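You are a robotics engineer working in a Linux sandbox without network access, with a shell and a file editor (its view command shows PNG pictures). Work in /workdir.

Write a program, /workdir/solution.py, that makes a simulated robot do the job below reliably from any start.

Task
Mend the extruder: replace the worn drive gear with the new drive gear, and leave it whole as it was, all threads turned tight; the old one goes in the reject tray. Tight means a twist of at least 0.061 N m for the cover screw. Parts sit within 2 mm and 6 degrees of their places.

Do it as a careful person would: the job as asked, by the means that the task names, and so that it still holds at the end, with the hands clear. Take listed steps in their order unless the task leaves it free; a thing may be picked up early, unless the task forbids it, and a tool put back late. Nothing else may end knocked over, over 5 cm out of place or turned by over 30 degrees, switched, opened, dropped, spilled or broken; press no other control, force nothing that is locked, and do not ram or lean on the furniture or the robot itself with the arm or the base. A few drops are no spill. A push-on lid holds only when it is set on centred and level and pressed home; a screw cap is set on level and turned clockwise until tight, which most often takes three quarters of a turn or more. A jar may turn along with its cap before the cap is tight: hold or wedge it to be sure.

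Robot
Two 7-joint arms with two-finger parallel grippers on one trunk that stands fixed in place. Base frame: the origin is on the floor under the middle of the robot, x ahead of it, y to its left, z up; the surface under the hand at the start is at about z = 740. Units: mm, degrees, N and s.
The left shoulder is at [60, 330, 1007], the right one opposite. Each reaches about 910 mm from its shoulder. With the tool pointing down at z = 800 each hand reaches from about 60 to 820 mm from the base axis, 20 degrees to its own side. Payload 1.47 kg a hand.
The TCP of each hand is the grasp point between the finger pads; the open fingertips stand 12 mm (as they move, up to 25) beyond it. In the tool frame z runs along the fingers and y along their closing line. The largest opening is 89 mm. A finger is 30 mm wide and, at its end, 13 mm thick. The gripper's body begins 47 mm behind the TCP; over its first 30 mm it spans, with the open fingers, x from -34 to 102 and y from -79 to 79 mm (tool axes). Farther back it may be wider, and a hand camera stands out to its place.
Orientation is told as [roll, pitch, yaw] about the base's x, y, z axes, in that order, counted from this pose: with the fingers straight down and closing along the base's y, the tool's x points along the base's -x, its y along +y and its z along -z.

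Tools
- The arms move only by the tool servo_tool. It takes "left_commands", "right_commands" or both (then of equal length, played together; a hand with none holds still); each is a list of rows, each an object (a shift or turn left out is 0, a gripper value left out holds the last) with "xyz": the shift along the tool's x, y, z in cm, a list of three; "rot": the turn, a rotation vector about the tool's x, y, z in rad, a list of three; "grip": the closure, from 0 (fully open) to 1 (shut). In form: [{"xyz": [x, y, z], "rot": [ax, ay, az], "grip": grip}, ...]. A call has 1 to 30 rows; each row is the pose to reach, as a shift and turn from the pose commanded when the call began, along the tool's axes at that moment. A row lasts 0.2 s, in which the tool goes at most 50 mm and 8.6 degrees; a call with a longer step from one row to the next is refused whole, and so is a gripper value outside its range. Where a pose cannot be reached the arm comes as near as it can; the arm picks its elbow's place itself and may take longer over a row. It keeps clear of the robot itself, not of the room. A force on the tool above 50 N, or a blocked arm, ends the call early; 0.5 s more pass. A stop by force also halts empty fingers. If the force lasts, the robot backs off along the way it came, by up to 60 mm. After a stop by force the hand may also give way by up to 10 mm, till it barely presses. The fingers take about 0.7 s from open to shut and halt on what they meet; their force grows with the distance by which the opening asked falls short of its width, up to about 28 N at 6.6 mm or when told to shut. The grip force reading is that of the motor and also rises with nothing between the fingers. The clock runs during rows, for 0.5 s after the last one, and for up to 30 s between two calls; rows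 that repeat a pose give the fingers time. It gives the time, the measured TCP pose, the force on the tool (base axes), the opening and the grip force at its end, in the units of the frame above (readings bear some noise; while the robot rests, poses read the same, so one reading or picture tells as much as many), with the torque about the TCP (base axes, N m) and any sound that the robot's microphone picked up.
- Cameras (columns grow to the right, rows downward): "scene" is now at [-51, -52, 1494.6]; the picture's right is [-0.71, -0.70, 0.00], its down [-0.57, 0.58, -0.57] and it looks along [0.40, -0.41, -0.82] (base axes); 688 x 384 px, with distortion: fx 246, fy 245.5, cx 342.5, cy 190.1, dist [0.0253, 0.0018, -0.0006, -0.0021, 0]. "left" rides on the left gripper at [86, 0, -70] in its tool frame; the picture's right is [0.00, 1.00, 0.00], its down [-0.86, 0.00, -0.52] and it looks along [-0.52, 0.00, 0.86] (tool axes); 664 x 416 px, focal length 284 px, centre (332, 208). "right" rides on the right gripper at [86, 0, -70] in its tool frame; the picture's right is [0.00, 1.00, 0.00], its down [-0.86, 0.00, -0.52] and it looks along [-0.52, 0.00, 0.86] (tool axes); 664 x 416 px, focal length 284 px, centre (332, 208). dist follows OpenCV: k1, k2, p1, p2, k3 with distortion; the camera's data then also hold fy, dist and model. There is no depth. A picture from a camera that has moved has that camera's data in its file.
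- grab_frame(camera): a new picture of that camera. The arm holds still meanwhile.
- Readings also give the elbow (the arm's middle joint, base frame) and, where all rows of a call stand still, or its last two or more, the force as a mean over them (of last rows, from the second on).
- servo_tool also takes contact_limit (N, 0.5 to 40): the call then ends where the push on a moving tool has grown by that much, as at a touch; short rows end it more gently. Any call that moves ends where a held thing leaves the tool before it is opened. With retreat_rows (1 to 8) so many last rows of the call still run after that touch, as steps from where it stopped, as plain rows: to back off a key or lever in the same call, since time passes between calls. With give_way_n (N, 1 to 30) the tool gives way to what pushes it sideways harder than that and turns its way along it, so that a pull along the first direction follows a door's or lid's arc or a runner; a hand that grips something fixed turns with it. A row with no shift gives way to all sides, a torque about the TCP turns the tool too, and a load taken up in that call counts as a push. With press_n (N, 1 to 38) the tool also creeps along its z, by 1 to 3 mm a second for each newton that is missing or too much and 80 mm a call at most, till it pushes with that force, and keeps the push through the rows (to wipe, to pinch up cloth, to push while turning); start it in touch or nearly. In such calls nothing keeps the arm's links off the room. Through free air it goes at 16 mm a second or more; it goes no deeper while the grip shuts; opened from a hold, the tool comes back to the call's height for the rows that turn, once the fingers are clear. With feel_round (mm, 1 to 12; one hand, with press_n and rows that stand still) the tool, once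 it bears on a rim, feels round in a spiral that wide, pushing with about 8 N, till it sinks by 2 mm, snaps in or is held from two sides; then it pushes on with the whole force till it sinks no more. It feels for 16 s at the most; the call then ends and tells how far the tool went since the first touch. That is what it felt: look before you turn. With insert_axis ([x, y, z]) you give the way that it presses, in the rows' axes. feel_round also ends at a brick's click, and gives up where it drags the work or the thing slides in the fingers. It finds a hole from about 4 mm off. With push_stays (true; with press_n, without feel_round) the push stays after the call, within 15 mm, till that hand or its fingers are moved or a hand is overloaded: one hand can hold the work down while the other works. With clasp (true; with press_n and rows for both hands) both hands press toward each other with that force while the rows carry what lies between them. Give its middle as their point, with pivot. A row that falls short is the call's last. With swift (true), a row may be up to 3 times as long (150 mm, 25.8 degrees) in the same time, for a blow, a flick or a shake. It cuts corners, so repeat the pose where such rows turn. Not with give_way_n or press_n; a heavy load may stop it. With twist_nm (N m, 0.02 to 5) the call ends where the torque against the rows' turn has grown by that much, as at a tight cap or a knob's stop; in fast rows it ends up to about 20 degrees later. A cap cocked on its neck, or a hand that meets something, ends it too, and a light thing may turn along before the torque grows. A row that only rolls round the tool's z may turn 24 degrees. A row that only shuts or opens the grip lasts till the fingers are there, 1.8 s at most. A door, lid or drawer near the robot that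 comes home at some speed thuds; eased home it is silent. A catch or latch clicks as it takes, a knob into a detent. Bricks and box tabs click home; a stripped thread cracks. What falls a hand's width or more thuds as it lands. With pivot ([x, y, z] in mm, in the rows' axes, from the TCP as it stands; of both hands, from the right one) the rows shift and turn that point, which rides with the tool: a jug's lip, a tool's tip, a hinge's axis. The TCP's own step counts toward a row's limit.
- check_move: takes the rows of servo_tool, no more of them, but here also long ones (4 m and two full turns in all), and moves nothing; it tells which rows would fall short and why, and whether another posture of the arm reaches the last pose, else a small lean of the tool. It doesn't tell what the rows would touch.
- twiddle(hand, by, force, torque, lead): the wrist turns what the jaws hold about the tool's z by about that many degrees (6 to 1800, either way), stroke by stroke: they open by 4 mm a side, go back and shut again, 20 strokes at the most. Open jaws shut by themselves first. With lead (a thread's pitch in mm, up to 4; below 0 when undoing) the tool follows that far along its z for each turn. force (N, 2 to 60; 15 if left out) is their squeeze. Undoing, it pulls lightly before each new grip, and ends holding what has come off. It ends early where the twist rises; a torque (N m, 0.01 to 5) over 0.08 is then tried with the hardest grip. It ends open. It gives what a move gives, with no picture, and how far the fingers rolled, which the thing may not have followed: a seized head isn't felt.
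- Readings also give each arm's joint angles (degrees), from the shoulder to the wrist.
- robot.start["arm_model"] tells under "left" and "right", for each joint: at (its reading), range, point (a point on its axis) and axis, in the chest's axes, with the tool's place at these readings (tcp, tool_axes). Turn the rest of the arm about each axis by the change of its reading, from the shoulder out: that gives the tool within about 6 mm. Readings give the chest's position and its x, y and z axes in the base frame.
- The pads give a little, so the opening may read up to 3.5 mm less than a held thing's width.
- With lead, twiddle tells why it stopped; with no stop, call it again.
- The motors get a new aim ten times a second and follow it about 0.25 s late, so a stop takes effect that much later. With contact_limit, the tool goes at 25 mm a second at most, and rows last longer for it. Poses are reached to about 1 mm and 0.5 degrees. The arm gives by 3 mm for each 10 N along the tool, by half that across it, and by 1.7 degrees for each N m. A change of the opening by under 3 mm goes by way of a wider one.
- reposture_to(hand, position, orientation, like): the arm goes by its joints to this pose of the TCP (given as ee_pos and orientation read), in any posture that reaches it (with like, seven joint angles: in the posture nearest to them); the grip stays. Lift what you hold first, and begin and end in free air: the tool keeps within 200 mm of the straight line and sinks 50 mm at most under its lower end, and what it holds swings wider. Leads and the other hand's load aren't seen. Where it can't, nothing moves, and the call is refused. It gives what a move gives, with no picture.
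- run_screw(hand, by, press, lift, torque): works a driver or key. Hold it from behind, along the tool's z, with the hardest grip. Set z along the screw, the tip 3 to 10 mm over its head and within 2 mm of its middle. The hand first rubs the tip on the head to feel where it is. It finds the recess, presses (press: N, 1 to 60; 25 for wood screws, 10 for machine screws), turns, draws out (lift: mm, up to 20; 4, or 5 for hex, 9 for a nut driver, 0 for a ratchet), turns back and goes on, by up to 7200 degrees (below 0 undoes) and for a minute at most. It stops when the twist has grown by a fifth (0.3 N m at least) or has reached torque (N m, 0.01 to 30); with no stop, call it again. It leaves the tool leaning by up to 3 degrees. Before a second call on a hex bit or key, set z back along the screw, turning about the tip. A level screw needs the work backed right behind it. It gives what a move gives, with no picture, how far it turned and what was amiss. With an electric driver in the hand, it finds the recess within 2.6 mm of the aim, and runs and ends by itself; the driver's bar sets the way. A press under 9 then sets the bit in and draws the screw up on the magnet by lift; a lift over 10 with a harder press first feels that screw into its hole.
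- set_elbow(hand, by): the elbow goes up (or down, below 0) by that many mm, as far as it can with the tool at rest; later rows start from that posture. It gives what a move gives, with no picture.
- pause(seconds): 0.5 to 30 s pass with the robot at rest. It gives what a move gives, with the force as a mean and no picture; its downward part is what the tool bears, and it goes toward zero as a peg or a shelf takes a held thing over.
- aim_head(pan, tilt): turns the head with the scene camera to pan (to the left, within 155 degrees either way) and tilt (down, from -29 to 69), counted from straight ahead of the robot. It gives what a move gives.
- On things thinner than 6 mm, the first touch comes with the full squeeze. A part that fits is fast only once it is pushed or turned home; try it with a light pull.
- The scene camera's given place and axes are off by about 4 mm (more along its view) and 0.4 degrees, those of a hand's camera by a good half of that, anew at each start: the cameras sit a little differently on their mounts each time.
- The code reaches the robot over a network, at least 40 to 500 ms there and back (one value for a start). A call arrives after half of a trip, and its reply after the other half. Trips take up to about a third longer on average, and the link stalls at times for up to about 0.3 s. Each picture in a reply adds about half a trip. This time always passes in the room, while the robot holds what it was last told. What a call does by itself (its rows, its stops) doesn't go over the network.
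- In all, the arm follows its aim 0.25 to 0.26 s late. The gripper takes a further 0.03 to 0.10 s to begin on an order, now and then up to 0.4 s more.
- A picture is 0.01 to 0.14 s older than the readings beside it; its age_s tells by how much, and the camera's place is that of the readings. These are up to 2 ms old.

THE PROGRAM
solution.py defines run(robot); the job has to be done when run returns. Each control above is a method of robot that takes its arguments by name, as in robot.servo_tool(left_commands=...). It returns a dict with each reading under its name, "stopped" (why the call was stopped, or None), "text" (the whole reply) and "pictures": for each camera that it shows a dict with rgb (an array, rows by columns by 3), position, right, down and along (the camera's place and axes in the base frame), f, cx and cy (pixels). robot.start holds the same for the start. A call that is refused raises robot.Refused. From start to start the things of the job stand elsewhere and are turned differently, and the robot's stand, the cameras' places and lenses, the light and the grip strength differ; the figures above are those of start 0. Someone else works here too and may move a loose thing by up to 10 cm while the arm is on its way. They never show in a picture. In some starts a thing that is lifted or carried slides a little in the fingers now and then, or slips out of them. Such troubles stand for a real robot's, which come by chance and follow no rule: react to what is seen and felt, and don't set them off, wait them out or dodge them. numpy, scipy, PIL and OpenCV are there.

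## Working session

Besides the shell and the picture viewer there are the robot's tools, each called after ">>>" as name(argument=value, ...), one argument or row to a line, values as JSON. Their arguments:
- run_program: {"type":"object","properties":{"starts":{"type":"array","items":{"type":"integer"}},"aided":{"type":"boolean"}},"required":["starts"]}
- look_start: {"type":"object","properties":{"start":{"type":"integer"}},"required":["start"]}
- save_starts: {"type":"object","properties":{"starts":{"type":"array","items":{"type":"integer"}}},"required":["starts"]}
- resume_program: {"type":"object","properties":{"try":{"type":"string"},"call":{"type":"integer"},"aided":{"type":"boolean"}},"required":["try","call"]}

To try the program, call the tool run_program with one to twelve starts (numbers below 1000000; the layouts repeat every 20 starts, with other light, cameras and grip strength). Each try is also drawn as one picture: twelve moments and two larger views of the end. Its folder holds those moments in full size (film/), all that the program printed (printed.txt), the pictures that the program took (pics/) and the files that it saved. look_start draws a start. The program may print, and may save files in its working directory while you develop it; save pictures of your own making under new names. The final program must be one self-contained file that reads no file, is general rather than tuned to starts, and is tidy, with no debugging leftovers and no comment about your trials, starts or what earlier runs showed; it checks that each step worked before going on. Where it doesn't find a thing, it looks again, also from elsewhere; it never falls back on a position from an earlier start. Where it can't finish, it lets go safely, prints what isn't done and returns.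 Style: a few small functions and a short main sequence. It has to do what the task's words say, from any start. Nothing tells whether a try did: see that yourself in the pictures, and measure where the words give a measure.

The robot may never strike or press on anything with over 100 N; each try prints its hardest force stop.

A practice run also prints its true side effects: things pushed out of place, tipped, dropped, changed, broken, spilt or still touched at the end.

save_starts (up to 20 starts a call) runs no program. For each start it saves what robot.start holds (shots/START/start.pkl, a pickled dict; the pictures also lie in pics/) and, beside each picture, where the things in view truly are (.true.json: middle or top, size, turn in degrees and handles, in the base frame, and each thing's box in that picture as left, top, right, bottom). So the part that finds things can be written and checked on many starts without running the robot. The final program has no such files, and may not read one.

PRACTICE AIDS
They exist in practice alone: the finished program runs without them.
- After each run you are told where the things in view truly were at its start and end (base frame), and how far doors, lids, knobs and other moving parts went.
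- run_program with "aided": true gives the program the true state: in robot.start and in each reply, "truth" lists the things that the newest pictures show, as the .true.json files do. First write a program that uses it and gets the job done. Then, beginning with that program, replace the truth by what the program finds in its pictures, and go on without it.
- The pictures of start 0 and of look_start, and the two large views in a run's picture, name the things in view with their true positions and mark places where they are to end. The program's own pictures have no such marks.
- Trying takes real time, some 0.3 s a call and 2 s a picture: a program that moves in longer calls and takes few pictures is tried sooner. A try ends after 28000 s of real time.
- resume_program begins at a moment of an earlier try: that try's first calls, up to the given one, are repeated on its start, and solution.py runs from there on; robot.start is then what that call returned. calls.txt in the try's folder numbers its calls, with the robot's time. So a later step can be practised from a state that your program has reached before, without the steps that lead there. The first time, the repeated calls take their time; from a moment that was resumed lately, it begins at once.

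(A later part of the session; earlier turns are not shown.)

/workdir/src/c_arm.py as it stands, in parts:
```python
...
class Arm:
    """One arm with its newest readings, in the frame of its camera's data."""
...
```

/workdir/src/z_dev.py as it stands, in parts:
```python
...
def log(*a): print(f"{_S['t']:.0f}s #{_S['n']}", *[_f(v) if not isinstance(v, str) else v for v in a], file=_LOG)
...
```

```bash
cd /workdir; cat src/e_job.py
```

```text
# ------------------------------------------------------------------ handling the parts

SEATS = {"cover": frame(z=72), "worn gear": frame(z=56), "new gear": frame(z=56)}
BOXES = {"cover": (-21, 21, -26, 29, -7, 14), "worn gear": (-8, 8, -8, 8, 0, 15), "new gear": (-8, 8, -8, 8, 0, 15)}
LYING, TEETERING = tipped(90, 8) @ frame(z=-7.5), tipped(28, 10.4) @ frame(z=-7.5)
TURNS = [frame(yaw=yaw) for yaw in (0, -45, 45, -90, 90, -135, 135, 180)]


class Hold:
    """A way to carry a part: the hand's pose on it, its width between the fingers, and how it is set down."""

    def __init__(self, name, grip, width, opening, stance=np.eye(4)):
        self.name, self.grip, self.width, self.opening, self.stance = name, grip, width, opening, stance
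        self.box = np.array(BOXES[name], float)

    def points(self, grip):
        return np.vstack([hand_points(self.opening), carry(inv(grip), box_points([self.box], 10))])


def by_corner(x, z, lean, corner=-15):
    """The pose of a leaning hand with a corner of its fingertips at a point; corner +15 is on the camera's side."""
    return hand(x, 0, z, 0, lean) @ frame(-corner, 0, -25.2)


def gear_holds(name):
    """Leaning holds whose fingertips dip their corners into the gap between the lever and the block."""
    holds = []
    for heading, lean in ((90, 45), (-90, 30), (90, 38), (-90, 22)):
        sin, cos = np.sin(np.radians(lean)), np.cos(np.radians(lean))
        depth = 24.3 * sin * cos
        behind = (18.3 if heading > 0 else 13) - 3.5 - depth * sin / cos
        holds.append(Hold(name, frame(yaw=heading) @ by_corner(-behind, 16 - depth, lean), 16, 27))
    return holds


def steep_holds(name, lying):
    """Holds from above on a loose gear, some of which reach no farther than the gear does."""
    grips = [by_corner(-15, 2.5, 0), by_corner(-5, 2.5, 0), by_corner(5, 2.5, 0, 15), by_corner(-5, 9.5, -15)]
    if not lying:
        return [Hold(name, grip, 16, 27) for grip in grips]
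    turns = [frame(yaw=heading + skew) for skew in (0, 20, -20) for heading in (90, -90, 0, 180)]
    return [Hold(name, inv(LYING) @ turn @ grip, 15.5, 27, LYING) for turn in turns for grip in grips]


def righting_holds(name):
    """Holds on one end of a lying gear, with which it can be set down so that it tips onto the other."""
    return [Hold(name, end @ by_corner(7, 13, 45, 15) @ frame(yaw=180), 16, 27, TEETERING @ end)
            for end in (frame(), inv(LYING) @ frame(yaw=180) @ LYING)]


COVER_HOLDS = [Hold("cover", hand(0, 6, 25.5, heading), 42, 56) for heading in (90, -90)]
ASKEW_COVER_HOLDS = (
    [Hold("cover", hand(0, y, z, heading), 42, 56) for z in (25.5, 28.5) for y in (6, -11, 14) for heading in (90, -90)]
    + [Hold("cover", hand(x, 1.5, z, heading), 55, 68) for z in (24, 27) for x in (0, -9, 9) for heading in (0, 180)])


def close_in(bench, name, offset, opening):
    """Bring the hand from over a thing to just above a pose on it. Returns False if the thing has moved.

    A lost part has just been measured from two sides, and is taken to be there.
    """
    arm, watch = bench.arm, name not in bench.lost
    if watch and bench.track(name) > 15:
        return False
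    arm.move(bench.over(bench.places[name] @ offset))
    arm.open(opening)
    place = bench.places[name]
    arm.move(raised(place @ offset, 24), **({} if watch else {"step": 5, "contact_limit": 6}))
    if watch and bench.track(name) > 4:
        return False
    if name == "extruder":
        bench.places[name] = place
    return True


def reach(bench, name, plans, route_of):
    """Bring a hand to just above a thing, following it if it is moved.

    Each plan begins with the hand's pose on the thing and its opening. Returns the plan that was taken.
    """
    for _ in range(4):
        plan = bench.begin(plans, route_of)
        if close_in(bench, name, *plan[:2]):
            return plan
    raise Snag(f"the {name} does not keep still")


def standoff(arm, pose):
    """A pose beside the given one, from which the camera sees past the load."""
    shifts = carry(frame(yaw=bearing(pose[:, 0])), [[-55, 0, 0], [0, 62, 0], [0, -62, 0]])
    return min((frame(*shift) @ pose for shift in shifts),
               key=lambda beside: abs(norm(carry(beside, WRIST)[:2] - arm.shoulder[:2]) - 420))


def fetch(bench, holds, target, berths):
    """Pick up a part in a hold that suits one of its berths on the target (None: the board). Returns that berth."""
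    def room(offset, hold):
        start, points = bench.places[source] @ offset, hand_points(hold.opening)
        return bench.leeway(start, points, [name, source]), carry(start, points)[:, 2].min()

    def route_of(arm, plan):
        offset, _, hold, berth = plan
        start, points = bench.places[source] @ offset, hold.points(hold.grip)
        goal = bench.places.get(target, np.eye(4)) @ berth @ hold.stance @ hold.grip
        if min(bench.clearance(raised(goal, z), points, [name, target]) for z in (0, 20)) < 5:
            return None
        stops = [start, standoff(arm, goal), goal] if target == "extruder" else [start, goal]
        ways = [bench.haul(a, b, points, ignore=[name]) for a, b in zip(stops, stops[1:])]
        return all(ways) and [bench.over(start), start] + sum(ways, []) + [goal]

    name, source, turns = holds[0].name, holds[0].name, [frame()]
    if name in bench.mounted:
        source, turns = "extruder", [SEATS[name]]
    elif name != "cover" and bench.places[name][2, 2] > 0.9:
        bench.places[name], turns = frame(*bench.places[name][:3, 3], bearing(bench.places["extruder"][:, 0])), TURNS
    grips = [(turn @ hold.grip, hold, *room(turn @ hold.grip, hold)) for turn in turns for hold in holds]
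    margin = 0.5 if bench.retrying or name in bench.lost else 7
    plans = [(offset, hold.opening, hold, berth) for berth in berths for offset, hold, gap, lowest in grips
             if gap > margin and lowest > bench.level + 0.5]
    offset, _, hold, berth = reach(bench, source, plans, route_of)
    pick_up(bench, hold, bench.places[source] @ offset)
    return berth


def pick_up(bench, hold, pose):
    arm, mounted = bench.arm, hold.name in bench.mounted
    arm.settle(raised(pose, 21))
    if arm.feel(pose, force=4, step=3) > 1.5:
        raise Snag(f"the fingers have met something over the {hold.name}")
    arm.shut()
    bench.hold, bench.grip, pose = hold, hold.grip @ frame(*carry(inv(pose), arm.pose[:3, 3]) * [1, 0, 1]), arm.pose
    bench.record(hold.name)
    check_hold(bench)
    if arm.glide(raised(pose, 8), 1.5, contact_limit=8) and bench.holding and mounted:
        arm.move(pose, step=2)
        release(bench, mounted=True)
        bench.mounted |= {"screw"} if hold.name == "cover" else set()
        raise Snag(f"the {hold.name} does not come off")
    check_hold(bench)
    arm.move(raised(pose, 22) if mounted else back_off(bench), step=5)


def back_off(bench):
    """The nearby pose of the hand that leaves it and its load the most room to rise."""
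    poses, points = [raised(frame(*shift) @ bench.arm.aim, 14) for shift in grid(15, 15)], bench.hold.points(bench.grip)
    return max(poses, key=lambda pose: min(15, *[bench.clearance(raised(pose, z), points) for z in (0, 20, 40)])
               - 0.01 * apart(pose, bench.arm.aim))


def check_hold(bench):
    if not bench.holding:
        raise Snag(f"the {bench.hold.name} is not between the fingers")


def tote(bench, place, floor=0):
    """Carry the load to over a place, as low as the things on the way allow."""
    arm = bench.arm
    way = bench.haul(arm.aim, place @ bench.grip, bench.hold.points(bench.grip), floor)
    if not way:
        raise Snag(f"there is no clear way for the {bench.hold.name}")
    for pose in way:
        check_hold(bench)
        if apart(pose, arm.aim) > 2 or norm(rotation_of(inv(pose) @ arm.aim)) > 1:
            arm.move(pose, step=25)
    check_hold(bench)


def look_past(bench):
    """Measure how the load sits in the fingers. Returns the picture, with the load left out."""
    view, model, held = bench.look(), bench.models[bench.hold.name], bench.arm.pose @ inv(bench.grip)
    fits = [fit([view], model, [held @ frame(0, y, 0)], (0.5, 2, 1, 2, 0.3, 0.3)) for y in (0, -2, 2, -4, 4)]
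    place, _, _ = best_of(fits)
    bench.grip = inv(place) @ bench.arm.pose
    view.blank(place, [bench.hold.box])
    return view


def lower(bench, berth):
    """Lower the load onto a flat berth. Returns how far above it the load has met something."""
    pose = berth @ bench.hold.stance @ bench.grip
    bench.arm.move(raised(pose, 20), step=20)
    return bench.arm.feel(raised(pose, -6), force=3, step=2.5) - 6


def release(bench, place=None, mounted=False, lost=False):
    """Let go of the load, lift the hand off it, and see that it stands at the place, if one is given."""
    arm, hold = bench.arm, bench.hold
    check_hold(bench)
    arm.open(hold.opening)
    bench.hold = None
    bench.record(hold.name, place, mounted, lost or hold.stance is LYING)
    arm.move(raised(arm.aim, 30), step=10)
    withdraw(bench)
    if not mounted and hold.name not in bench.lost:
        bench.track(hold.name)


def withdraw(bench):
    """Lift the empty hand off the work and open it wide."""
    bench.arm.rise(bench.level + OVER)
    bench.arm.open(89)


def bare_spots(bench, name, near, yaw):
    """Some places for a part that the newest pictures show to be bare and smooth board, the handiest first."""
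    spots = [frame(*point, yaw) for point in carry(bench.board, board_grid(25, 60))]
    spots.sort(key=lambda spot: apart(spot, near) + 0.5 * norm(spot[:2, 3] - [420, 0]))
    found, size = [], 1 if name == "cover" else 0.6
    for spot in spots:
        points = carry(spot, BARE.spots * size)
        view = next((view for view in reversed(bench.views) if view.sample(view.free, points).all()), None)
        if view and view.bare(points) and bench.clearance(spot, BARE.edges * size) > 20:
            if all(apart(spot, other) > 50 for other in found + bench.tried):
                found.append(spot)
    return found[:6]


def park(bench, berth):
    """Put the load down on the board; if it touches down too high, it has to be looked at again."""
    tote(bench, berth @ bench.hold.stance)
    too_high = lower(bench, berth)
    if too_high > 3:
        bench.tried.append(berth)
    if too_high > 14:
        raise Snag(f"the {bench.hold.name} has met something on the board")
    release(bench, berth, lost=too_high > 3)


def set_aside(bench, holds):
    """Move a part from where it is to a bare spot on the board."""
    name, extruder = holds[0].name, bench.places["extruder"]
    near = bench.places.get(name, extruder)
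    yaws = bearing((extruder if name == "cover" else near)[:, 1]) - 90, bearing(bench.board[:, 1])
    spots = [spot for yaw in yaws for spot in bare_spots(bench, name, near, yaw)]
    turns = [frame(yaw=yaw) for yaw in (0, 90, -90, 180)] if name == "cover" else TURNS
    park(bench, fetch(bench, holds, None, [spot @ turn for turn in turns for spot in spots[:6]]))


def line_up(bench):
    """Hold the load just above its seat on the extruder. Returns the hand's pose for the seat."""
    arm, seat = bench.arm, SEATS[bench.hold.name]
    for _ in range(4):
        tote(bench, standoff(arm, bench.places["extruder"] @ seat @ bench.grip) @ inv(bench.grip))
        arm.rise(bench.level + 134)
        if bench.track("extruder", look_past(bench)) > 15:
            continue
        tote(bench, bench.places["extruder"] @ seat, floor=100)
        arm.move(raised(bench.places["extruder"] @ seat @ bench.grip, 22), step=15)
        if bench.track("extruder", look_past(bench)) < 4:
            pose = bench.places["extruder"] @ seat @ bench.grip
            arm.settle(raised(pose, 17))
            return pose
    raise Snag("the extruder does not keep still")


def seat_load(bench):
    """Lower the load over its pins, feeling for them if it lands on top. Returns how far it is from home."""
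    arm, pose = bench.arm, line_up(bench)
    if not arm.feel(raised(pose, -3.5), force=3, step=1.5):
        raise Snag(f"the {bench.hold.name} has missed the extruder")
    check_hold(bench)
    arm.press(7)
    if arm.pose[2, 3] - pose[2, 3] > 2.5:
        arm.press(10, feel_round=3)
    return abs(arm.pose[2, 3] - pose[2, 3])


def point_at(bench, name, spot, stroke=(0, 0, 0)):
    """Bring the shut fingertips over a spot on a thing, with room for a stroke. Returns the hand's pose on it."""
    def route_of(arm, plan):
        route = [bench.places[name] @ plan[0], frame(*stroke) @ bench.places[name] @ plan[0]]
        if all(bench.leeway(pose, hand_points(0), {name} - {"extruder"}) > 0.5 for pose in route):
            return [bench.over(route[0])] + route

    slants = (-90, 30), (90, 45), (-90, 22), (90, 30)
    tips = [frame(yaw=heading) @ by_corner(0, -0.5, lean) for heading, lean in slants]
    if name != "extruder":
        tips += [turn @ by_corner(side * x, -0.5, 0, side * 15) for x in (5, 0) for side in (-1, 1) for turn in TURNS]
    offset, _ = reach(bench, name, [(inv(bench.places[name]) @ spot @ tip, 0) for tip in tips], route_of)
    bench.arm.settle(raised(bench.places[name] @ offset, 18))
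    return bench.places[name] @ offset


# ------------------------------------------------------------------ parts that have got away

SUPPORTS = [("extruder", (23, 29), 56), ("extruder", (60, 50), 12), ("tray", (45, 35), 4), ("board", BOARD_HALF, 0)]
FAINT, LIKELY, SURE = 0.25, 0.35, 0.42


def support_under(bench, point_at_height):
    """The name of the surface that a thing rests on, and the thing's foot; takes where it would be at any height."""
    for name, half, height in SUPPORTS:
        point = point_at_height(bench.level + height)
        if np.all(np.abs(carry(inv(bench.places.get(name, bench.board)), point)[:2]) < half):
            return name, frame(*point[:2], bench.level + height)
    return "table", frame(*point_at_height(bench.level - 8)[:2], bench.level - 8)


def find_gear(bench, name, views, near):
    """The best match of a gear, standing or lying, round a place."""
    def admit(place):
        """A gear is not inside a thing, nor in the air; the dull one is on the board only where that was once bare."""
        middle = carry(place, [[0, 0, 7.5]])
        support, foot = support_under(bench, lambda z: middle[0])
        if any(bench.models[other].distance(carry(inv(bench.places[other]), middle)) < 4.5 for other in neighbours):
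            return False
        if support == "board" and middle[0, 2] - foot[2, 3] > 15:
            return False
        return name == "new gear" or support in ("extruder", "tray") or any(
            view.bare(carry(place, WORN_GEAR.spots)) for view in bench.views)

    neighbours = set(bench.places) - bench.lost - {"tray"}
    feet = [bench.places["extruder"] @ frame(z=z) for z in (56, 60, 64, 68)]
    for view in views:
        feet += [support_under(bench, lambda z: view.cast(pixel, z + 11)[0])[1] for pixel in view.specks()]
    feet = [foot for foot in feet if norm((foot - near)[:2, 3]) < 150]
    guesses = [feet, [foot @ frame(yaw=yaw) @ LYING for foot in feet for yaw in range(0, 180, 20)]]
    return best_of(recognise(views, *kind, admit) for kind in zip(STRAY_GEARS[name], guesses))


def peer(bench, place, side):
    """A slanting picture of a place, from one side of the arm."""
    def route_of(arm, plan):
        return [bench.over(frame(*place[:3, 3], arm.azimuth(place)) @ plan)]

    plans = [hand(-back, 0, 0, side * share, lean) for lean in (0, 15, 30) for back in (0, 50) for share in (1, 0.7)]
    bench.begin(plans, route_of)
    return bench.look()


def examine(bench, name, near, sides=(-90, 90, 0, 160)):
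    """The best match of a part round a place. Looks from side after side, until two pictures agree on it."""
    levels = [frame(*near[:2, 3], bench.level + z) for z in (0, 4, 8, 12, 16, 72, 76, 80)]
    views, matches = [], []
    for side in sides:
        try:
            views.append(peer(bench, near, side))
        except NoWay:
            continue
        for pair in ([view, views[-1]] for view in views[:-1]):
            if name == "cover":
                matches.append(find_cover(pair, bench.lettering, levels))
            else:
                matches.append(find_gear(bench, name, pair, near))
            if matches[-1][1] > SURE:
                return matches[-1]
    return best_of(matches)


def seek(bench, name):
    """Look for a part, first where it was lost and then all over the board. Returns its place."""
    near = bench.places.get(name, bench.board)
    sweep = [bench.board @ frame(x, y) for x in (-85, 85) for y in range(-280, 281, 140)]
    for spot in [near] + sorted(sweep, key=lambda spot: apart(spot, near)):
        with contextlib.suppress(Snag):
            place, mark = examine(bench, name, spot) if spot is near else examine(bench, name, spot, (-90, 90))
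            if mark > FAINT and (mark < SURE or norm((place - spot)[:2, 3]) > 60):
                place, mark = examine(bench, name, place)
            if mark > LIKELY:
                return place
    raise Snag(f"the {name} is not to be seen")


def drag_out(bench, name):
    """Drag or roll a gear that no hold suits towards the open, with the fingertips pressed on its top."""
    def promise(way):
        return min(35, bench.clearance(frame(*30 * way) @ top, [[0, 0, -6]], [name])) - 15 * abs(way @ place[:3, 2])

    if name in bench.mounted:
        raise Snag(f"no arm can reach the {name}")
    place = bench.places[name]
    top = frame(*carry(place, [0, 0, 7.5]) + [0, 0, 7.75], bearing(bench.places["extruder"][:, 0]))
    bench.lost.add(name)
    for way in sorted(((top @ turn)[:3, 0] for turn in TURNS), key=promise, reverse=True)[:4]:
        with contextlib.suppress(NoWay):
            pose, arm = point_at(bench, name, frame(*3 * way) @ top, 28 * way), bench.arm
            if arm.feel(raised(pose, -4), step=1.5):
                arm.press(3, 28 * way)
            arm.move(raised(arm.aim, 20), step=10)
            return withdraw(bench)
    raise Snag(f"the {name} is out of reach")


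def retrieve_gear(bench, name):
    """Find a lost gear and note its place; drag it out first if it lies beside the shaft."""
    for _ in range(3):
        place = seek(bench, name)
        middle, lying = carry(place, [0, 0, 7.5]), abs(place[2, 2]) < 0.7
        support, foot = support_under(bench, lambda z: middle)
        x, y, z = carry(inv(bench.places["extruder"]), middle)
        foot = foot if middle[2] - 7.75 < foot[2, 3] + 3 else at_height(foot, middle[2] - 7.75)
        bench.record(name, foot @ frame(yaw=bearing(place[:, 2])) @ LYING if lying else foot, lost=True)
        if np.hypot(x, y) < 2.5 and abs(z - 64.5) < 3 and not lying:
            bench.record(name, mounted=True)
        if support != "extruder" or not (56 < z < 68 and abs(x) > 6):
            return
        drag_out(bench, name)
    raise Snag(f"the {name} is stuck beside the shaft")


def rest_of(bench, name):
    """The name of what a gear rests on, and whether it lies on its side. A lost gear is looked for."""
    if name in bench.lost:
        retrieve_gear(bench, name)
    if name in bench.mounted:
        return "shaft", False
    place = bench.places[name]
    return support_under(bench, lambda z: carry(place, [0, 0, 7.5]))[0], abs(place[2, 2]) < 0.7


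def retrieve_cover(bench):
    """Find the cover if it is lost, and lay it on the board if it is not flat there."""
    for _ in range(4):
        if "cover" not in bench.lost:
            return
        place = seek(bench, "cover")
        if abs(place[2, 3] - bench.level) < 2.5 and place[2, 2] > 0.997:
            bench.record("cover", frame(*place[:2, 3], bench.level, bearing(place[:, 0])), lost=True)
            return
        bench.record("cover", place, lost=True)
        set_aside(bench, ASKEW_COVER_HOLDS)
    raise Snag("the cover does not lie flat")


def put_down(bench):
    """Put the load on a bare spot that has not been tried yet, or else straight down."""
    def ease_of(berth):
        pose = berth @ hold.stance @ bench.grip
        room = bench.leeway(pose, hold.points(bench.grip))
        return min(room - 5, bench.ease(arm, arm.joints, [bench.over(pose), pose], partner))

    arm, hold = bench.arm, bench.hold
    held, partner = arm.aim @ inv(bench.grip), bench.other(arm).bones(bench.other(arm).joints)
    berths = bare_spots(bench, hold.name, held, bearing((held @ inv(hold.stance))[:, 1]) - 90)
    if berths and not arm.glide(raised(arm.aim, 22), 5):
        bench.tried.append(max(berths, key=ease_of))
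        park(bench, bench.tried[-1])
    elif bench.holding:
        arm.feel(at_height(arm.aim, bench.level), step=5)
        release(bench, frame(*arm.pose[:2, 3], bench.level), lost=True)


def let_go(bench):
    """Put down what the hand still holds, and lift the hand clear."""
    arm = bench.arm
    if bench.holding:
        put_down(bench)
    if bench.hold:
        bench.record(bench.hold.name, frame(*arm.pose[:2, 3], bench.level), lost=True)
        bench.hold = None
    if arm.opening > 3:
        arm.open(min(89, arm.opening + 8))
    withdraw(bench)


# ------------------------------------------------------------------ the steps

def straddle_screw(bench):
    """Set the open fingertips on the cover, either side of the screw's head. Returns the hand's pose there."""
    def route_of(arm, plan):
        pose = bench.places["extruder"] @ plan[0]
        if abs(wrap(bearing(pose[:, 0]) - arm.azimuth(pose))) < 50:
            return [bench.over(pose), pose] + [pose @ frame(yaw=roll) for roll in (150, 0, -150)]

    plans = [(hand(0, 21, 81 + tip_reach(18), heading), 18) for heading in (90, 0, 180, -90)]
    offset, _ = reach(bench, "extruder", plans, route_of)
    pose = bench.places["extruder"] @ offset
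    bench.arm.settle(raised(pose, 13))
    if abs(bench.arm.feel(raised(pose, -3.5), force=2.5, step=1.5) - 3.5) > 2.2:
        raise Snag("the fingertips have not found the cover")
    return at_height(pose, bench.arm.pose[2, 3])


def screw_standing(arm, on_cover):
    """How far the screw's head stands off the cover, as felt with the shut fingertips."""
    home = raised(on_cover, 5 + tip_reach(0) - tip_reach(18))
    arm.move(at_height(arm.aim, home[2, 3] + 11), step=10)
    arm.shut()
    standing = arm.feel(at_height(arm.aim, home[2, 3] - 2.5), force=2.5, step=1) - 2.5
    arm.move(raised(arm.aim, 4), step=10)
    arm.open(18)
    if standing < -1.5:
        raise Snag("the screw is not in the cover")
    return standing


def turn_screw(arm, **options):
    """Turn the screw with the fingers until that ends by itself. Returns why it has."""
    for _ in range(6):
        stopped = arm.twiddle(**options)
        if stopped:
            return stopped
    return "it turns without end"


def undo_screw(bench):
    on_cover, arm = straddle_screw(bench), bench.arm
    arm.move(raised(on_cover, 0.5 + (max(0, screw_standing(arm, on_cover)) if bench.retrying else 0)), step=5)
    stopped = turn_screw(arm, by=-1800, lead=-0.8)
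    if "come off" not in stopped:
        raise Snag(f"the screw has not come loose: {stopped}")
    arm.feel(raised(arm.aim, -8), force=2, step=1)
    arm.open(18)
    bench.mounted.remove("screw")
    withdraw(bench)


def lift_cover(bench):
    if "screw" in bench.mounted:
        undo_screw(bench)
    if "cover" in bench.mounted:
        set_aside(bench, COVER_HOLDS)
    retrieve_cover(bench)


def drop_in_tray(bench, holds):
    square = frame(z=4, yaw=bearing((inv(bench.places["tray"]) @ bench.places["extruder"])[:, 0]))
    berth = fetch(bench, holds, "tray", [square @ turn for turn in TURNS])
    berth = bench.places["tray"] @ berth
    for _ in range(4):
        tote(bench, berth @ bench.hold.stance)
        moved = bench.track("tray", look_past(bench))
        berth = frame(*carry(bench.places["tray"], [0, 0, 4]), bearing(berth[:, 0]))
        if moved < 10:
            break
    lower(bench, berth)
    release(bench, berth)


def scrap_worn_gear(bench):
    name = "worn gear"
    for _ in range(5):
        support, lying = rest_of(bench, name)
        if support == "tray":
            return
        holds = [] if lying else gear_holds(name)
        try:
            drop_in_tray(bench, holds if support == "shaft" else steep_holds(name, lying) + holds)
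        except NoWay:
            drag_out(bench, name)
    raise Snag("the worn gear does not stay in the tray")


def slip_on(bench, name):
    """Take a standing gear to the shaft. Returns whether it has snapped home."""
    fetch(bench, gear_holds(name), "extruder", [SEATS[name]])
    bench.arm.sounds = ""
    short = seat_load(bench)
    if short > 9:
        raise Snag(f"the {name} has not found the shaft")
    release(bench, mounted=True)
    return short < 2.5 and bench.arm.sounds.endswith("snap")


def mount_new_gear(bench):
    name = "new gear"
    for _ in range(6):
        support, lying = rest_of(bench, name)
        if support == "shaft":
            press_gear_home(bench)
            return
        with contextlib.suppress(NoWay):
            if lying:
                set_aside(bench, righting_holds(name))
            elif slip_on(bench, name):
                return
            continue
        try:
            set_aside(bench, steep_holds(name, lying))
        except NoWay:
            drag_out(bench, name)
    raise Snag("the new gear does not stand up")


def press_gear_home(bench):
    """Push the gear down with a corner of the shut fingertips, then feel how high it stands."""
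    pose, arm = point_at(bench, "extruder", raised(bench.places["extruder"], 71)), bench.arm
    if arm.feel(raised(pose, -3), force=3, step=2):
        arm.press(12)
    arm.move(raised(arm.aim, 5))
    if abs(arm.feel(raised(pose, -3), force=2.5, step=1) - 3) > 1.3:
        bench.record("new gear", bench.places["extruder"], lost=True)
        raise Snag("the new gear is not home")
    withdraw(bench)


def refit_cover(bench):
    if "cover" in bench.mounted:
        return
    retrieve_cover(bench)
    try:
        fetch(bench, COVER_HOLDS, "extruder", [SEATS["cover"]])
    except NoWay:
        set_aside(bench, ASKEW_COVER_HOLDS)
        raise
    if seat_load(bench) > 2.5:
        raise Snag("the cover has not found its pins")
    release(bench, mounted=True)


def tighten_screw(bench):
    on_cover, arm = straddle_screw(bench), bench.arm
    standing = screw_standing(arm, on_cover)
    arm.move(raised(on_cover, 0.4 + max(0, standing)), step=5)
    stopped = turn_screw(arm, by=1800, lead=0.8, torque=0.1)
    if "rose to the torque" not in stopped:
        raise Snag(f"the screw has not come tight: {stopped}")
    if screw_standing(arm, on_cover) > 1:
        raise Snag("the screw has come tight before it is down")
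    withdraw(bench)


STEPS = [(Bench.survey, "finding the parts"), (undo_screw, "undoing the screw"), (lift_cover, "taking off the cover"),
         (scrap_worn_gear, "putting the worn gear in the tray"), (mount_new_gear, "fitting the new gear"),
         (refit_cover, "putting the cover back"), (tighten_screw, "tightening the screw")]


def attempt(bench, step, tries=8):
    """Try a step until it has worked, letting go and looking again after each snag. Returns the last snag, or None."""
    trouble = None
    for _ in range(tries):
        bench.retrying = trouble is not None
        try:
            if trouble:
                let_go(bench)
                if step is not Bench.survey and bench.lost & {"extruder", "tray"}:
                    bench.survey()
            step(bench)
            return None
        except Snag as snag:
            trouble = snag
    return trouble


def run(robot):
    bench = Bench(robot)
    for number, (step, _) in enumerate(STEPS):
        trouble = attempt(bench, step)
        if trouble:
            print(f"Not done ({trouble}):", "; ".join(words for _, words in STEPS[number:]))
            break
    attempt(bench, let_go, tries=3)
```

```bash
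cd /workdir; cat mk.sh; cat src/z_dev.py; ls; ls -d tries/* runs/* 2>/dev/null | tail -20; cat L
```

```text
#!/bin/sh
cd /workdir; cat src/a_base.py src/b_vision.py src/c_arm.py src/d_bench.py src/e_job.py > solution.py
[ "$1" = final ] || cat src/z_dev.py $2 >> solution.py
python -m py_compile solution.py && wc -l solution.py


# ---- development logging
import pickle, time, traceback, sys
np.set_printoptions(suppress=True, linewidth=250, precision=1)
_LOG = open("log.txt", "w", buffering=1)
_S = dict(truth={}, t=0, n=0, bench=None, t0=time.time())
def _d(P): return np.r_[P[:3, 3], bearing(P[:, 0])]
def _f(v):
    if isinstance(v, np.ndarray) and v.shape == (4, 4):
        if v[2, 2] < 0: return str(np.r_[v[:3, 3], bearing(v[:, 1]) + 90, np.degrees(np.arctan2(v[2, 0], -v[2, 2]))])
        return str(np.r_[_d(v), np.degrees(np.arccos(min(1, v[2, 2])))])
    if isinstance(v, (float, np.floating)): return f"{v:.2f}"
    if isinstance(v, (tuple, list)): return "(" + " ".join(map(_f, v)) + ")" if len(v) < 5 else "[..]"
    if isinstance(v, (str, int, bool, np.bool_, type(None))): return str(v)[:150]
    return getattr(v, "name", getattr(v, "side", ""))
def log(*a): print(f"{_S['t']:.0f}s #{_S['n']}", *[_f(v) if not isinstance(v, str) else v for v in a], file=_LOG)
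_NAMES = {"extruder": "extruder", "tray": "reject tray", "new gear": "new drive gear", "cover": "extruder cover", "worn gear": "worn drive gear", "driver": "hex screwdriver"}
def _truth(name):
    t = _S["truth"].get(_NAMES.get(name, name))
    return f"T{t['centre']}{t['yaw']}/{t['tilt']}" if t else ""
class _Spy:
    def __init__(self, robot): self.r, self.start, self.Refused = robot, robot.start, robot.Refused; self.take(robot.start)
    def take(self, r):
        for t in r.get("truth") or []: _S["truth"][t["name"]] = t
        _S["t"] = r.get("t", _S["t"])
    def __getattr__(self, name):
        def call(**k):
            r = getattr(self.r, name)(**k); self.take(r); _S["n"] += 1
            side = k.get("hand") or ("left" if "left_commands" in k else "right")
            if name == "twiddle" or r.get("stopped") or r.get("heard") or "press_n" in k:
                log("   >", name, str({a: b for a, b in k.items() if a in ("by", "press_n", "feel_round", "contact_limit")}), side, str(r[side + "_ee_pos"]), "F", str(r[side + "_contact_force"]), "w", r[side + "_width"],
                    "rolled", str(r.get("fingers rolled")), "heard", str(r.get("heard")), "el", str(round(r[side + "_elbow"][1])), (r["stopped"] or "").replace("the force on the tool changed by as much as was asked", "touch")[:110])
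            return r
        return call
def _trace(owner, name, after=None):
    inner = getattr(owner, name) if owner else globals()[name]
    def outer(*a, **k):
        t = time.time(); r = inner(*a, **k)
        log(name, *[v for v in a if isinstance(v, (str, Hold))], "->", r, *(after(r, *a) if after else ()), f"({time.time() - t:.1f})")
        return r
    outer.__name__ = name
    setattr(owner, name, outer) if owner else globals().__setitem__(name, outer)
_pic = Arm.picture
def _picture(arm):
    p = _pic(arm); b = _S["bench"]; f = sys._getframe(1); names = []
    while f and len(names) < 8:
        if f.f_code.co_name not in ("outer", "look", "run", "_run", "<module>", "<listcomp>"): names.append(f.f_code.co_name)
        f = f.f_back
    q = dict(p); q["rgb"] = cv2.imencode(".png", p["rgb"])[1]
    pickle.dump(dict(pic=q, side=arm.side, pose=arm.pose, opening=arm.opening, mount=arm.mount, board=b.board, places=dict(b.places), mounted=set(b.mounted), grip=b.grip, load=b.hold and b.hold.name, lettering=b.lettering, truth=dict(_S["truth"]), stack=names), open(f"{_S['n']:03d}_{names[0]}.pkl", "wb"))
    return p
Arm.picture = _picture
_init = Bench.__init__
def _binit(self, robot): _init(self, robot); _S["bench"] = self
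Bench.__init__ = _binit
_trace(Bench, "track", lambda r, b, name, *a: (b.places[name], _truth(name)))
_trace(Bench, "spot", lambda r, b, v, name, *a: (b.places.get(name), _truth(name)))
_trace(Bench, "calibrate", lambda r, b, arm: (arm.side, str(np.r_[arm.mount[:3, 3], rotation_of(arm.mount)].round(2).tolist()), b.places["extruder"], _truth("extruder")))
_trace(Arm, "swing", lambda r, arm, pose, q: (arm.side, pose, str(q.round()), str(arm.joints.round())))
_trace(Arm, "feel", lambda r, arm, goal, *a: (goal, arm.pose))
_trace(None, "look_past", lambda r, b: (b.hold.name, b.grip))
_trace(None, "pick_up", lambda r, b, *a: (b.grip, b.arm.force[2]))
_trace(None, "examine", lambda r, b, name, *a: (_truth(name),))
for _n in ("seat_load", "line_up", "screw_standing", "lower", "let_go", "retrieve_gear", "drag_out", "set_aside"): _trace(None, _n)
_sn = Snag.__init__
def _snag(self, *a): log("SNAG", *a); _sn(self, *a); _S["snags"] = _S.get("snags", 0) + 1
Snag.__init__ = _snag
_att = attempt
def attempt(bench, step, **k):
    log("=====", step.__name__)
    pickle.dump(dict(board=bench.board, places=bench.places, mounted=bench.mounted, lost=bench.lost, side=bench.arm.side, n=_S["n"], arms={s: (a.mount, a.calibrated, a.offsets) for s, a in bench.arms.items()}), open(f"state_{step.__name__}.st", "wb"))
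    return _att(bench, step, **k)
_run = run
def run(robot):
    try: _run(_Spy(robot))
    except Exception: log(traceback.format_exc()); print("CRASH", traceback.format_exc()[-300:])
    if _S.get("snags"): print("snags", _S["snags"])
    log("END real", time.time() - _S["t0"])
H.py
L
R
S
__pycache__
col.py
dv.py
ed.py
emu.py
fault.py
fault2.py
fit0.py
gba.pkl
gba.py
geo.py
lib0.py
lint.py
mk.sh
mont.py
o.png
offplan.py
offplan2.py
old
pics
res.py
restore.py
resume.txt
runs
shots
slips.py
solution.py
src
start0
sub.py
t1.py
t2.py
t3.py
t4.py
t5.py
tab.py
u1.py
u2.py
u3.py
u4.py
u5.py
u6.py
u7.py
u8.py
u9.py
v
v1.py
v2.py
v3.py
v4.py
v5.py
v6.py
v7.py
w1.py
w2.py
w3.out
w3.py
w4.py
x1.py
x2.py
x3.py
x4.py
runs/042_start75
runs/042_start76
runs/042_start77
runs/042_start78
runs/042_start93
runs/042_start94
runs/042_start95
runs/042_start99
runs/043_start100
runs/043_start101
runs/043_start102
runs/043_start103
runs/043_start104
runs/043_start105
runs/043_start106
runs/043_start107
runs/043_start108
runs/043_start109
runs/043_start110
runs/043_start111
#!/bin/sh
# L run from-pattern [n]
sed -n "/$2/,\$p" runs/$1/log.txt | sed 's/rolled None //; s/heard None //; s/stopped in row//; s/; the commanded.*//; s/servo_tool //; s/   */ /g; s/ ([0-9.]*)$//; s/\.0,/,/g; s/\.0\]/]/g; s/ -*0\. -*0\. \]/]/; s/contact_limit/cl/' | head -${3:-400} | cut -c1-${W:-200}
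```

```bash
cd /workdir; sed -n 1,135p src/c_arm.py
```

```text
# ------------------------------------------------------------------ the arms

HOVER = 1085.0
WRIST = (0, 0, -247)
HAND_BODY = [(-36, 36, -62, 62, -150, -47), (36, 104, -28, 28, -110, -47), (-48, 48, -48, 48, -260, -150)]


def hand_points(opening):
    half, tip = opening / 2, tip_reach(opening)
    fingers, knuckles = (-15, 15, -half - 13, half + 13, tip - 45, tip), (-18, 18, -half - 35, half + 35, -77, tip - 45)
    return np.vstack([box_points([fingers], 6), box_points([knuckles], 10), box_points(HAND_BODY, 24)])


class Arm:
    """One arm with its newest readings, in the frame of its camera's data."""

    def __init__(self, robot, side, rest):
        self.robot, self.side, self.rest = robot, side, rest
        self.model = {key: np.array(value, float) for key, value in robot.start["arm_model"][side].items()}
        self.chest = frame(*robot.start["chest position"])
        self.shoulder = carry(self.chest, self.model["point"][0])
        self.mount, self.calibrated, self.offsets = np.eye(4), False, [np.zeros(3)]
        self.reply, self.sounds = None, ""
        self.note(robot.start)

    def note(self, reply):
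        if reply is not self.reply:
            self.sounds += reply.get("heard") or ""
        self.reply, self.opening = reply, reply[self.side + "_width"]
        self.joints = np.array(reply[self.side + "_joint angles"], float)
        self.pose = frame(*(reply[self.side + "_ee_pos"] + np.mean(self.offsets[-6:], axis=0)))
        turn = Rotation.from_euler("xyz", reply[self.side + "_orientation"], degrees=True)
        self.pose[:3, :3] = turn.as_matrix() * [-1, 1, -1]
        self.aim, self.force = self.pose, reply[self.side + "_contact_force"]
        return reply["stopped"]

    def picture(self):
        picture = self.robot.grab_frame(camera=self.side)["pictures"][self.side]
        self.offsets.append(picture["position"] - self.pose[:3, :3] @ CAMERA[:3, 3] - self.reply[self.side + "_ee_pos"])
        slack = inv(self.pose) @ self.aim
        self.note(self.reply)
        self.aim = self.pose @ slack
        return picture

    def call(self, control, **arguments):
        """Work a control of the robot. Returns why the arm was stopped, or None."""
        try:
            return self.note(getattr(self.robot, control)(**arguments))
        except self.robot.Refused as refusal:
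            raise Snag(f"the {self.side} arm has refused: {refusal}") from refusal

    def servo(self, rows, **options):
        return self.call("servo_tool", **{self.side + "_commands": rows}, **options)

    def glide(self, goal, step, **options):
        """Go along a straight line. Returns why the arm was stopped, or None."""
        arrived = False
        while not arrived:
            path = line(self.aim, goal, step)
            part, arrived = path[:22], len(path) <= 22
            shifts = [inv(self.aim) @ pose for pose in part + part[-1:] * (2 if arrived else 0)]
            stopped = self.servo([{"xyz": (shift[:3, 3] / 10).tolist(), "rot": np.radians(rotation_of(shift)).tolist()}
                                  for shift in shifts], **options)
            if stopped or apart(self.pose, part[-1]) > 6 + step / 2:
                return stopped or "it fell short"
            self.aim = between(part[-1], self.pose, 0.35)
        return None

    def move(self, goal, step=40.0, **options):
        stopped = self.glide(goal, step, **options)
        if stopped:
            raise Snag(f"the {self.side} arm was stopped: {stopped}")

    def settle(self, goal):
        for _ in range(4):
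            self.move(goal, step=10)
            if apart(self.pose, goal) < 0.7:
                break

    def feel(self, goal, force=3.0, step=2.0):
        """Go slowly towards the goal, until something is met. Returns how far above the goal that was."""
        return self.pose[2, 3] - goal[2, 3] if self.glide(goal, step, contact_limit=force) else 0.0

    def press(self, force, shift=(0, 0, 0), **options):
        """Push straight down, and keep the push while the hand shifts."""
        shifts = np.linspace(0, 1, 6 + int(norm(shift) / 2))[:, None] * (shift @ self.pose[:3, :3])
        return self.servo([{"xyz": (row / 10).tolist()} for row in shifts], press_n=force,
                          insert_axis=(-self.pose[2, :3]).tolist(), **options)

    def open(self, opening):
        if abs(opening - self.opening) > 1 or opening == 0:
            slack = inv(self.pose) @ self.aim
            self.servo([{"grip": float(1 - opening / 89)}])
            self.aim = self.pose @ slack

    def shut(self):
        self.open(0)

    def twiddle(self, **options):
        return self.call("twiddle", hand=self.side, force=15, **options)

    def azimuth(self, place):
        return bearing(place[:3, 3] - self.shoulder)

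    def hover(self, pose):
        """The pose, drawn up and towards the shoulder to where the arm may swing freely."""
        out = (carry(pose, WRIST) - self.shoulder)[:2]
        return at_height(frame(*(out * min(0, 500 / norm(out) - 1))) @ pose, HOVER)

    def rise(self, height):
        if self.pose[2, 3] < height - 3:
            self.move(at_height(self.aim, height))

    def swing(self, pose, joints):
        """Go to a pose by way of the hovering height, taking on the given posture there."""
        if self.pose[2, 3] < HOVER - 30:
            self.move(self.hover(self.aim))
        self.reposture(self.hover(pose), joints)
        if apart(self.hover(pose), pose) > 1:
            self.move(pose)

    def straighten(self):
        """Hover with the elbow upright."""
        self.swing(self.hover(self.aim), next(self.postures(self.aim)))

    def reposture(self, pose, joints, splits=2):
        """Go to a pose by the joints; where the robot finds no way, go by the posture halfway there."""
        angles = Rotation.from_matrix(pose[:3, :3] * [-1, 1, -1]).as_euler("xyz", degrees=True)
        try:
            self.call("reposture_to", hand=self.side, position=pose[:3, 3].tolist(), orientation=angles.tolist(),
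                      like=joints.tolist())
        except Snag:
            if not splits:
```

```bash
cd /workdir; for d in runs/04[0-2]_* runs/03[5-9]_*; do [ -f $d/log.txt ] && { n=$(sed -n '/===== tighten_screw/,$p' $d/log.txt | grep -c twiddle); s=$(sed -n '/===== tighten_screw/,$p' $d/log.txt | grep SNAG | cut -c1-120| head -2 | tr '\n' '|'); echo "$d $n $s"; }; done | awk '$2>3 || NF>2'; echo; W=220 ./L 042_start99 "===== tighten" 30
```

```text
runs/041_start92 0 802s #297 SNAG the screw is not in the cover|832s #315 SNAG the screw is not in the cover|
runs/042_start76 0 1042s #362 SNAG the screw is not in the cover|1076s #383 SNAG the screw is not in the cover|
runs/042_start77 0 2974s #666 SNAG the screw is not in the cover|3009s #687 SNAG the screw is not in the cover|
runs/039_start80 3 652s #238 SNAG the screw has come tight before it is down|
runs/039_start88 4 
```

```bash
cd /workdir; cat > twl.py <<'EOF'
_tw = Arm.twiddle
def _twiddle(self, **o):
    r = _tw(self, **o)
    log("      text:", self.reply["text"].replace("\n", " | ")[:1200])
    return r
Arm.twiddle = _twiddle
EOF
./mk.sh dev twl.py
```

```text
1625 solution.py
```

```bash
cd /workdir; W=220 ./L 039_start80 "===== tighten" 50; echo; W=220 ./L 039_start88 "===== tighten" 30; W=220 ./L 039_start87 "===== tighten" 30
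```

```text
511s #212 ===== tighten_screw
518s #215 swing -> None left [ 335.4 -132.7 908. -35.9 0. ] [ 83. 5. -26. 92. 2. 83. 22.] [ 79. 17. -22. 107. 8. 58. 18.]
518s #216 track extruder -> 1.72 [ 323.9 -150. 748. -36.7 0. ] T[323, -149, 786]-37.0/0
523s #220 track extruder -> 1.42 [ 323.9 -150. 748. -35.3 0. ] T[323, -149, 786]-37.0/0
532s #225 > {'cl': 2.5} left [338, -134.4, 854.2] F [-0.5, 0.2, 0.9] w 17.70 el 183 12 (left hand): touch
532s #225 feel -> 3.35 [ 336.5 -133.1 850.8 -36.7 0. ] [ 337.6 -134.4 854.2 -36.7 -0.1]
537s #228 > {'cl': 2.5} left [338.8, -134.7, 863] F [0.2, 0, -0.1] w 0.00 el 185 10 (left hand): touch
537s #228 feel -> 7.30 [ 337.5 -134.9 855.7 -36.7 -0.1] [ 338.4 -134.7 863. -36.6 -0.1]
539s #230 screw_standing -> 4.80
600s #232 > twiddle {'by': 1800} left [335.7, -132, 855.6] F [0.4, 1, 0.8] w 14.40 rolled 1080.0 el 237 
645s #233 > twiddle {'by': 1800} left [335.7, -131.5, 854.1] F [0.3, -0.2, 1.1] w 13.80 rolled 564.0 el 247 the twist at the wrist rose to the torque asked for
650s #236 > {'cl': 2.5} left [336.2, -131.5, 859.4] F [-0.1, -0.6, 0] w 0.10 el 246 13 (left hand): touch
650s #236 feel -> 3.70 [ 334.9 -131.3 855.7 131.3 0. ] [ 335.8 -131.5 859.4 131.3 0. ]
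652s #238 screw_standing -> 1.20
652s #238 SNAG the screw has come tight before it is down
656s #241 let_go -> None
665s #244 swing -> None left [ 336.5 -133.1 908. -36.7 0. ] [ 83. 5. -26. 92. 2. 83. 21.] [ 78. 18. -21. 106. 7. 58. 18.]
665s #245 track extruder -> 0.85 [ 324. -149.2 748. -36.6 0. ] T[324, -149, 786]-37.0/0
670s #249 track extruder -> 0.36 [ 324.1 -149. 748. -36.7 0. ] T[324, -149, 786]-37.0/0
675s #251 > {'cl': 2.5} left [336.4, -131.9, 854.2] F [-0.9, 0.3, 0.5] w 17.70 el 185 12 (left hand): touch
675s #251 feel -> 3.27 [ 336.5 -132.4 850.8 -36.6 0. ] [ 336.1 -131.9 854.1 -36.8 -0. ]
681s #254 > {'cl': 2.5} left [337, -132, 859.3] F [-0.5, -0.1, 0.4] w 0.00 el 188 13 (left hand): touch
681s #254 feel -> 3.60 [ 336. -131.9 855.6 -36.8 0. ] [ 336.7 -132. 859.2 -36.8 -0. ]
683s #256 screw_standing -> 1.10
721s #258 > twiddle {'by': 1800} left [336.2, -131.6, 855.4] F [0.2, 0.7, 0] w 14.60 rolled 491.0 el 218 the twist at the wrist rose to the torque asked for
727s #261 > {'cl': 2.5} left [336.7, -131.7, 858.3] F [0.3, -0.3, 0.2] w 0.00 el 220 15 (left hand): touch
727s #261 feel -> 2.60 [ 335.9 -131.2 855.6 205.2 -0.4] [ 336.4 -131.7 858.2 205.2 -0.4]
729s #263 screw_standing -> 0.10
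732s #265 ===== let_go
732s #265 let_go -> None
732s #265 END real 1233.99

538s #177 ===== tighten_screw
544s #180 swing -> None left [621.4 86.6 907.7 -20.9 0. ] [23. 4. 0. 92. -0. 83. 3.] [23. 30. 1. 86. 0. 64. 3.]
544s #181 track extruder -> 0.61 [ 602.1 94.3 747.7 -111.1 0. ] T[601, 94, 786]-111.0/0
550s #185 track extruder -> 1.02 [ 601.4 94.2 747.7 -110.8 0. ] T[601, 94, 786]-111.0/0
560s #190 > {'cl': 2.5} left [621.5, 86.3, 854] F [-1.2, -0.6, 1.1] w 17.50 el 249 11 (left hand): touch
560s #190 feel -> 3.35 [621.7 86.8 850.5 -21.1 0. ] [621.8 86.6 853.9 -21.2 -0.1]
566s #193 > {'cl': 2.5} left [621.9, 86.9, 863] F [-0.3, -0.4, -0.1] w 0.00 el 250 10 (left hand): touch
566s #193 feel -> 7.50 [622.1 86.6 855.4 -21.2 -0.1] [622.2 87.2 862.9 -21.2 -0.1]
569s #195 screw_standing -> 5.00
630s #197 > twiddle {'by': 1800} left [620.7, 86.3, 857.7] F [0.2, 0.3, 0.6] w 14.40 rolled 1080.0 el 315 
700s #198 > twiddle {'by': 1800} left [620.6, 86.6, 855.3] F [0.4, -0.9, -0.7] w 13.70 rolled 1080.0 el 320 
773s #199 > twiddle {'by': 1800} left [620.2, 86.6, 855.8] F [0.2, -0.9, 1.2] w 13.70 rolled 748.0 el 255 
858s #200 > twiddle {'by': 1800} left [620.1, 86.7, 855.5] F [-0.2, -0.1, 0.3] w 13.90 rolled 747.0 el 262 the twist at the wrist rose to the torque asked for
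865s #203 > {'cl': 2.5} left [620.5, 87, 858.4] F [0.3, -0.3, 0.2] w 0.20 el 260 14 (left hand): touch
865s #203 feel -> 2.90 [620.4 86.6 855.4 -18.8 0.9] [620.8 87.3 858.3 -18.8 0.9]
868s #205 screw_standing -> 0.40
871s #207 ===== let_go
871s #207 let_go -> None
871s #207 END real 1369.79
609s #214 ===== tighten_screw
618s #217 swing -> None left [347.5 79.4 907.2 -4. 0. ] [-13. -27. 42. 116. 18. 85. 20.] [-12. -20. 51. 140. 19. 54. 22.]
618s #218 track extruder -> 0.69 [326.8 81.3 747.2 -94.2 0. ] T[327, 82, 786]-94.0/0
623s #222 track extruder -> 0.45 [326.8 81.5 747.2 -94. 0. ] T[327, 82, 786]-94.0/0
628s #224 > {'cl': 2.5} left [347.6, 79.7, 854.2] F [-0.2, 1, 0.8] w 17.70 el 280 11 (left hand): touch
628s #224 feel -> 4.02 [347.8 79.8 850. -4.2 0. ] [347.3 79.3 854.1 -3.9 -0.1]
633s #227 > {'cl': 2.5} left [348.4, 80.2, 863.2] F [-0.3, 0.9, 0] w 0.10 el 279 9 (left hand): touch
633s #227 feel -> 7.50 [347.7 79.2 855.6 -3.9 -0.1] [348.1 79.8 863.1 -3.9 -0.1]
635s #229 screw_standing -> 5.00
697s #231 > twiddle {'by': 1800} left [348.5, 80.4, 857.5] F [0.5, 0.2, -0.6] w 13.60 rolled 1090.0 el 315 
772s #232 > twiddle {'by': 1800} left [348.5, 80.5, 855.2] F [0.4, 1.1, -0.6] w 13.60 rolled 1032.0 el 313 the twist at the wrist rose to the torque asked for
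778s #235 > {'cl': 2.5} left [348.2, 79.8, 858.3] F [-0.6, 0.5, -0.4] w 0.00 el 313 15 (left hand): touch
778s #235 feel -> 2.60 [348.1 80.2 855.6 225. -0.1] [347.9 79.4 858.2 225. -0.1]
780s #237 screw_standing -> 0.10
784s #239 ===== let_go
784s #239 let_go -> None
784s #239 END real 1292.41
```

>>> run_program(
  starts=[110,103],
  aided=true,
)

```text
start 110: the program ran to its end; ended at 2740 s after 734 calls; force stops 0; side effects: none; picture: runs/044_start110/film.png
truly, at the start (base frame, mm): extruder middle [490.0, 153.0, 786.0], turned -94.0 degrees; extruder cover middle [491.0, 153.0, 824.0], turned -94.0 degrees; new drive gear middle [503.0, 63.0, 755.0], turned 82.0 degrees; cover screw middle [511.0, 151.0, 823.0], turned -94.0 degrees; reject top [540.0, -89.0, 752.0], turned -90.0 degrees; hex screwdriver middle [400.0, -80.0, 809.0], turned -90.0 degrees; reject tray middle [540.0, -89.0, 759.0], turned -90.0 degrees; extruder kit board middle [458.0, 110.0, 770.0], turned -90.0 degrees; extruder leaflet middle [765.0, 23.0, 873.0], turned -84.0 degrees
truly, at the end (base frame, mm): extruder middle [490.0, 153.0, 786.0], turned -94.0 degrees; extruder cover middle [457.0, 82.0, 760.0], turned 84.0 degrees; new drive gear middle [503.0, 63.0, 755.0], turned 82.0 degrees; worn drive gear middle [490.0, 153.0, 812.0], turned -94.0 degrees; reject top [540.0, -89.0, 752.0], turned -90.0 degrees; extruder kit board middle [458.0, 110.0, 770.0], turned -90.0 degrees; extruder leaflet middle [765.0, 23.0, 873.0], turned -84.0 degrees
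Not done (the cover is not to be seen): taking off the cover; putting the worn gear in the tray; fitting the new gear; putting the cover back; tightening the screw
snags 8

start 103: the program ran to its end; ended at 744 s after 204 calls; force stops 0; side effects: none; picture: runs/044_start103/film.png
truly, at the start (base frame, mm): extruder middle [468.0, -54.0, 786.0], turned -106.0 degrees; extruder cover middle [469.0, -54.0, 824.0], turned -106.0 degrees; new drive gear middle [340.0, -147.0, 755.0], turned 67.0 degrees; cover screw middle [488.0, -60.0, 823.0], turned -106.0 degrees; reject top [507.0, -294.0, 752.0], turned -90.0 degrees; hex screwdriver middle [367.0, -285.0, 809.0], turned -90.0 degrees; extruder kit board middle [427.0, -95.0, 770.0], turned -90.0 degrees; extruder leaflet middle [737.0, -24.0, 873.0], turned -97.0 degrees; reject tray middle [507.0, -294.0, 759.0], turned -90.0 degrees
truly, at the end (base frame, mm): extruder middle [469.0, -54.0, 786.0], turned -106.0 degrees; extruder cover middle [470.0, -55.0, 824.0], turned -106.0 degrees; new drive gear middle [469.0, -54.0, 812.0], turned 67.0 degrees; cover screw middle [489.0, -60.0, 823.0], turned 27.0 degrees; worn drive gear middle [506.0, -293.0, 759.0], turned -107.0 degrees; reject top [507.0, -294.0, 752.0], turned -90.0 degrees; extruder kit board middle [427.0, -95.0, 770.0], turned -90.0 degrees; extruder leaflet middle [737.0, -24.0, 873.0], turned -97.0 degrees; hex screwdriver middle [367.0, -285.0, 809.0], turned -90.0 degrees; reject tray middle [507.0, -294.0, 759.0], turned -90.0 degrees
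```

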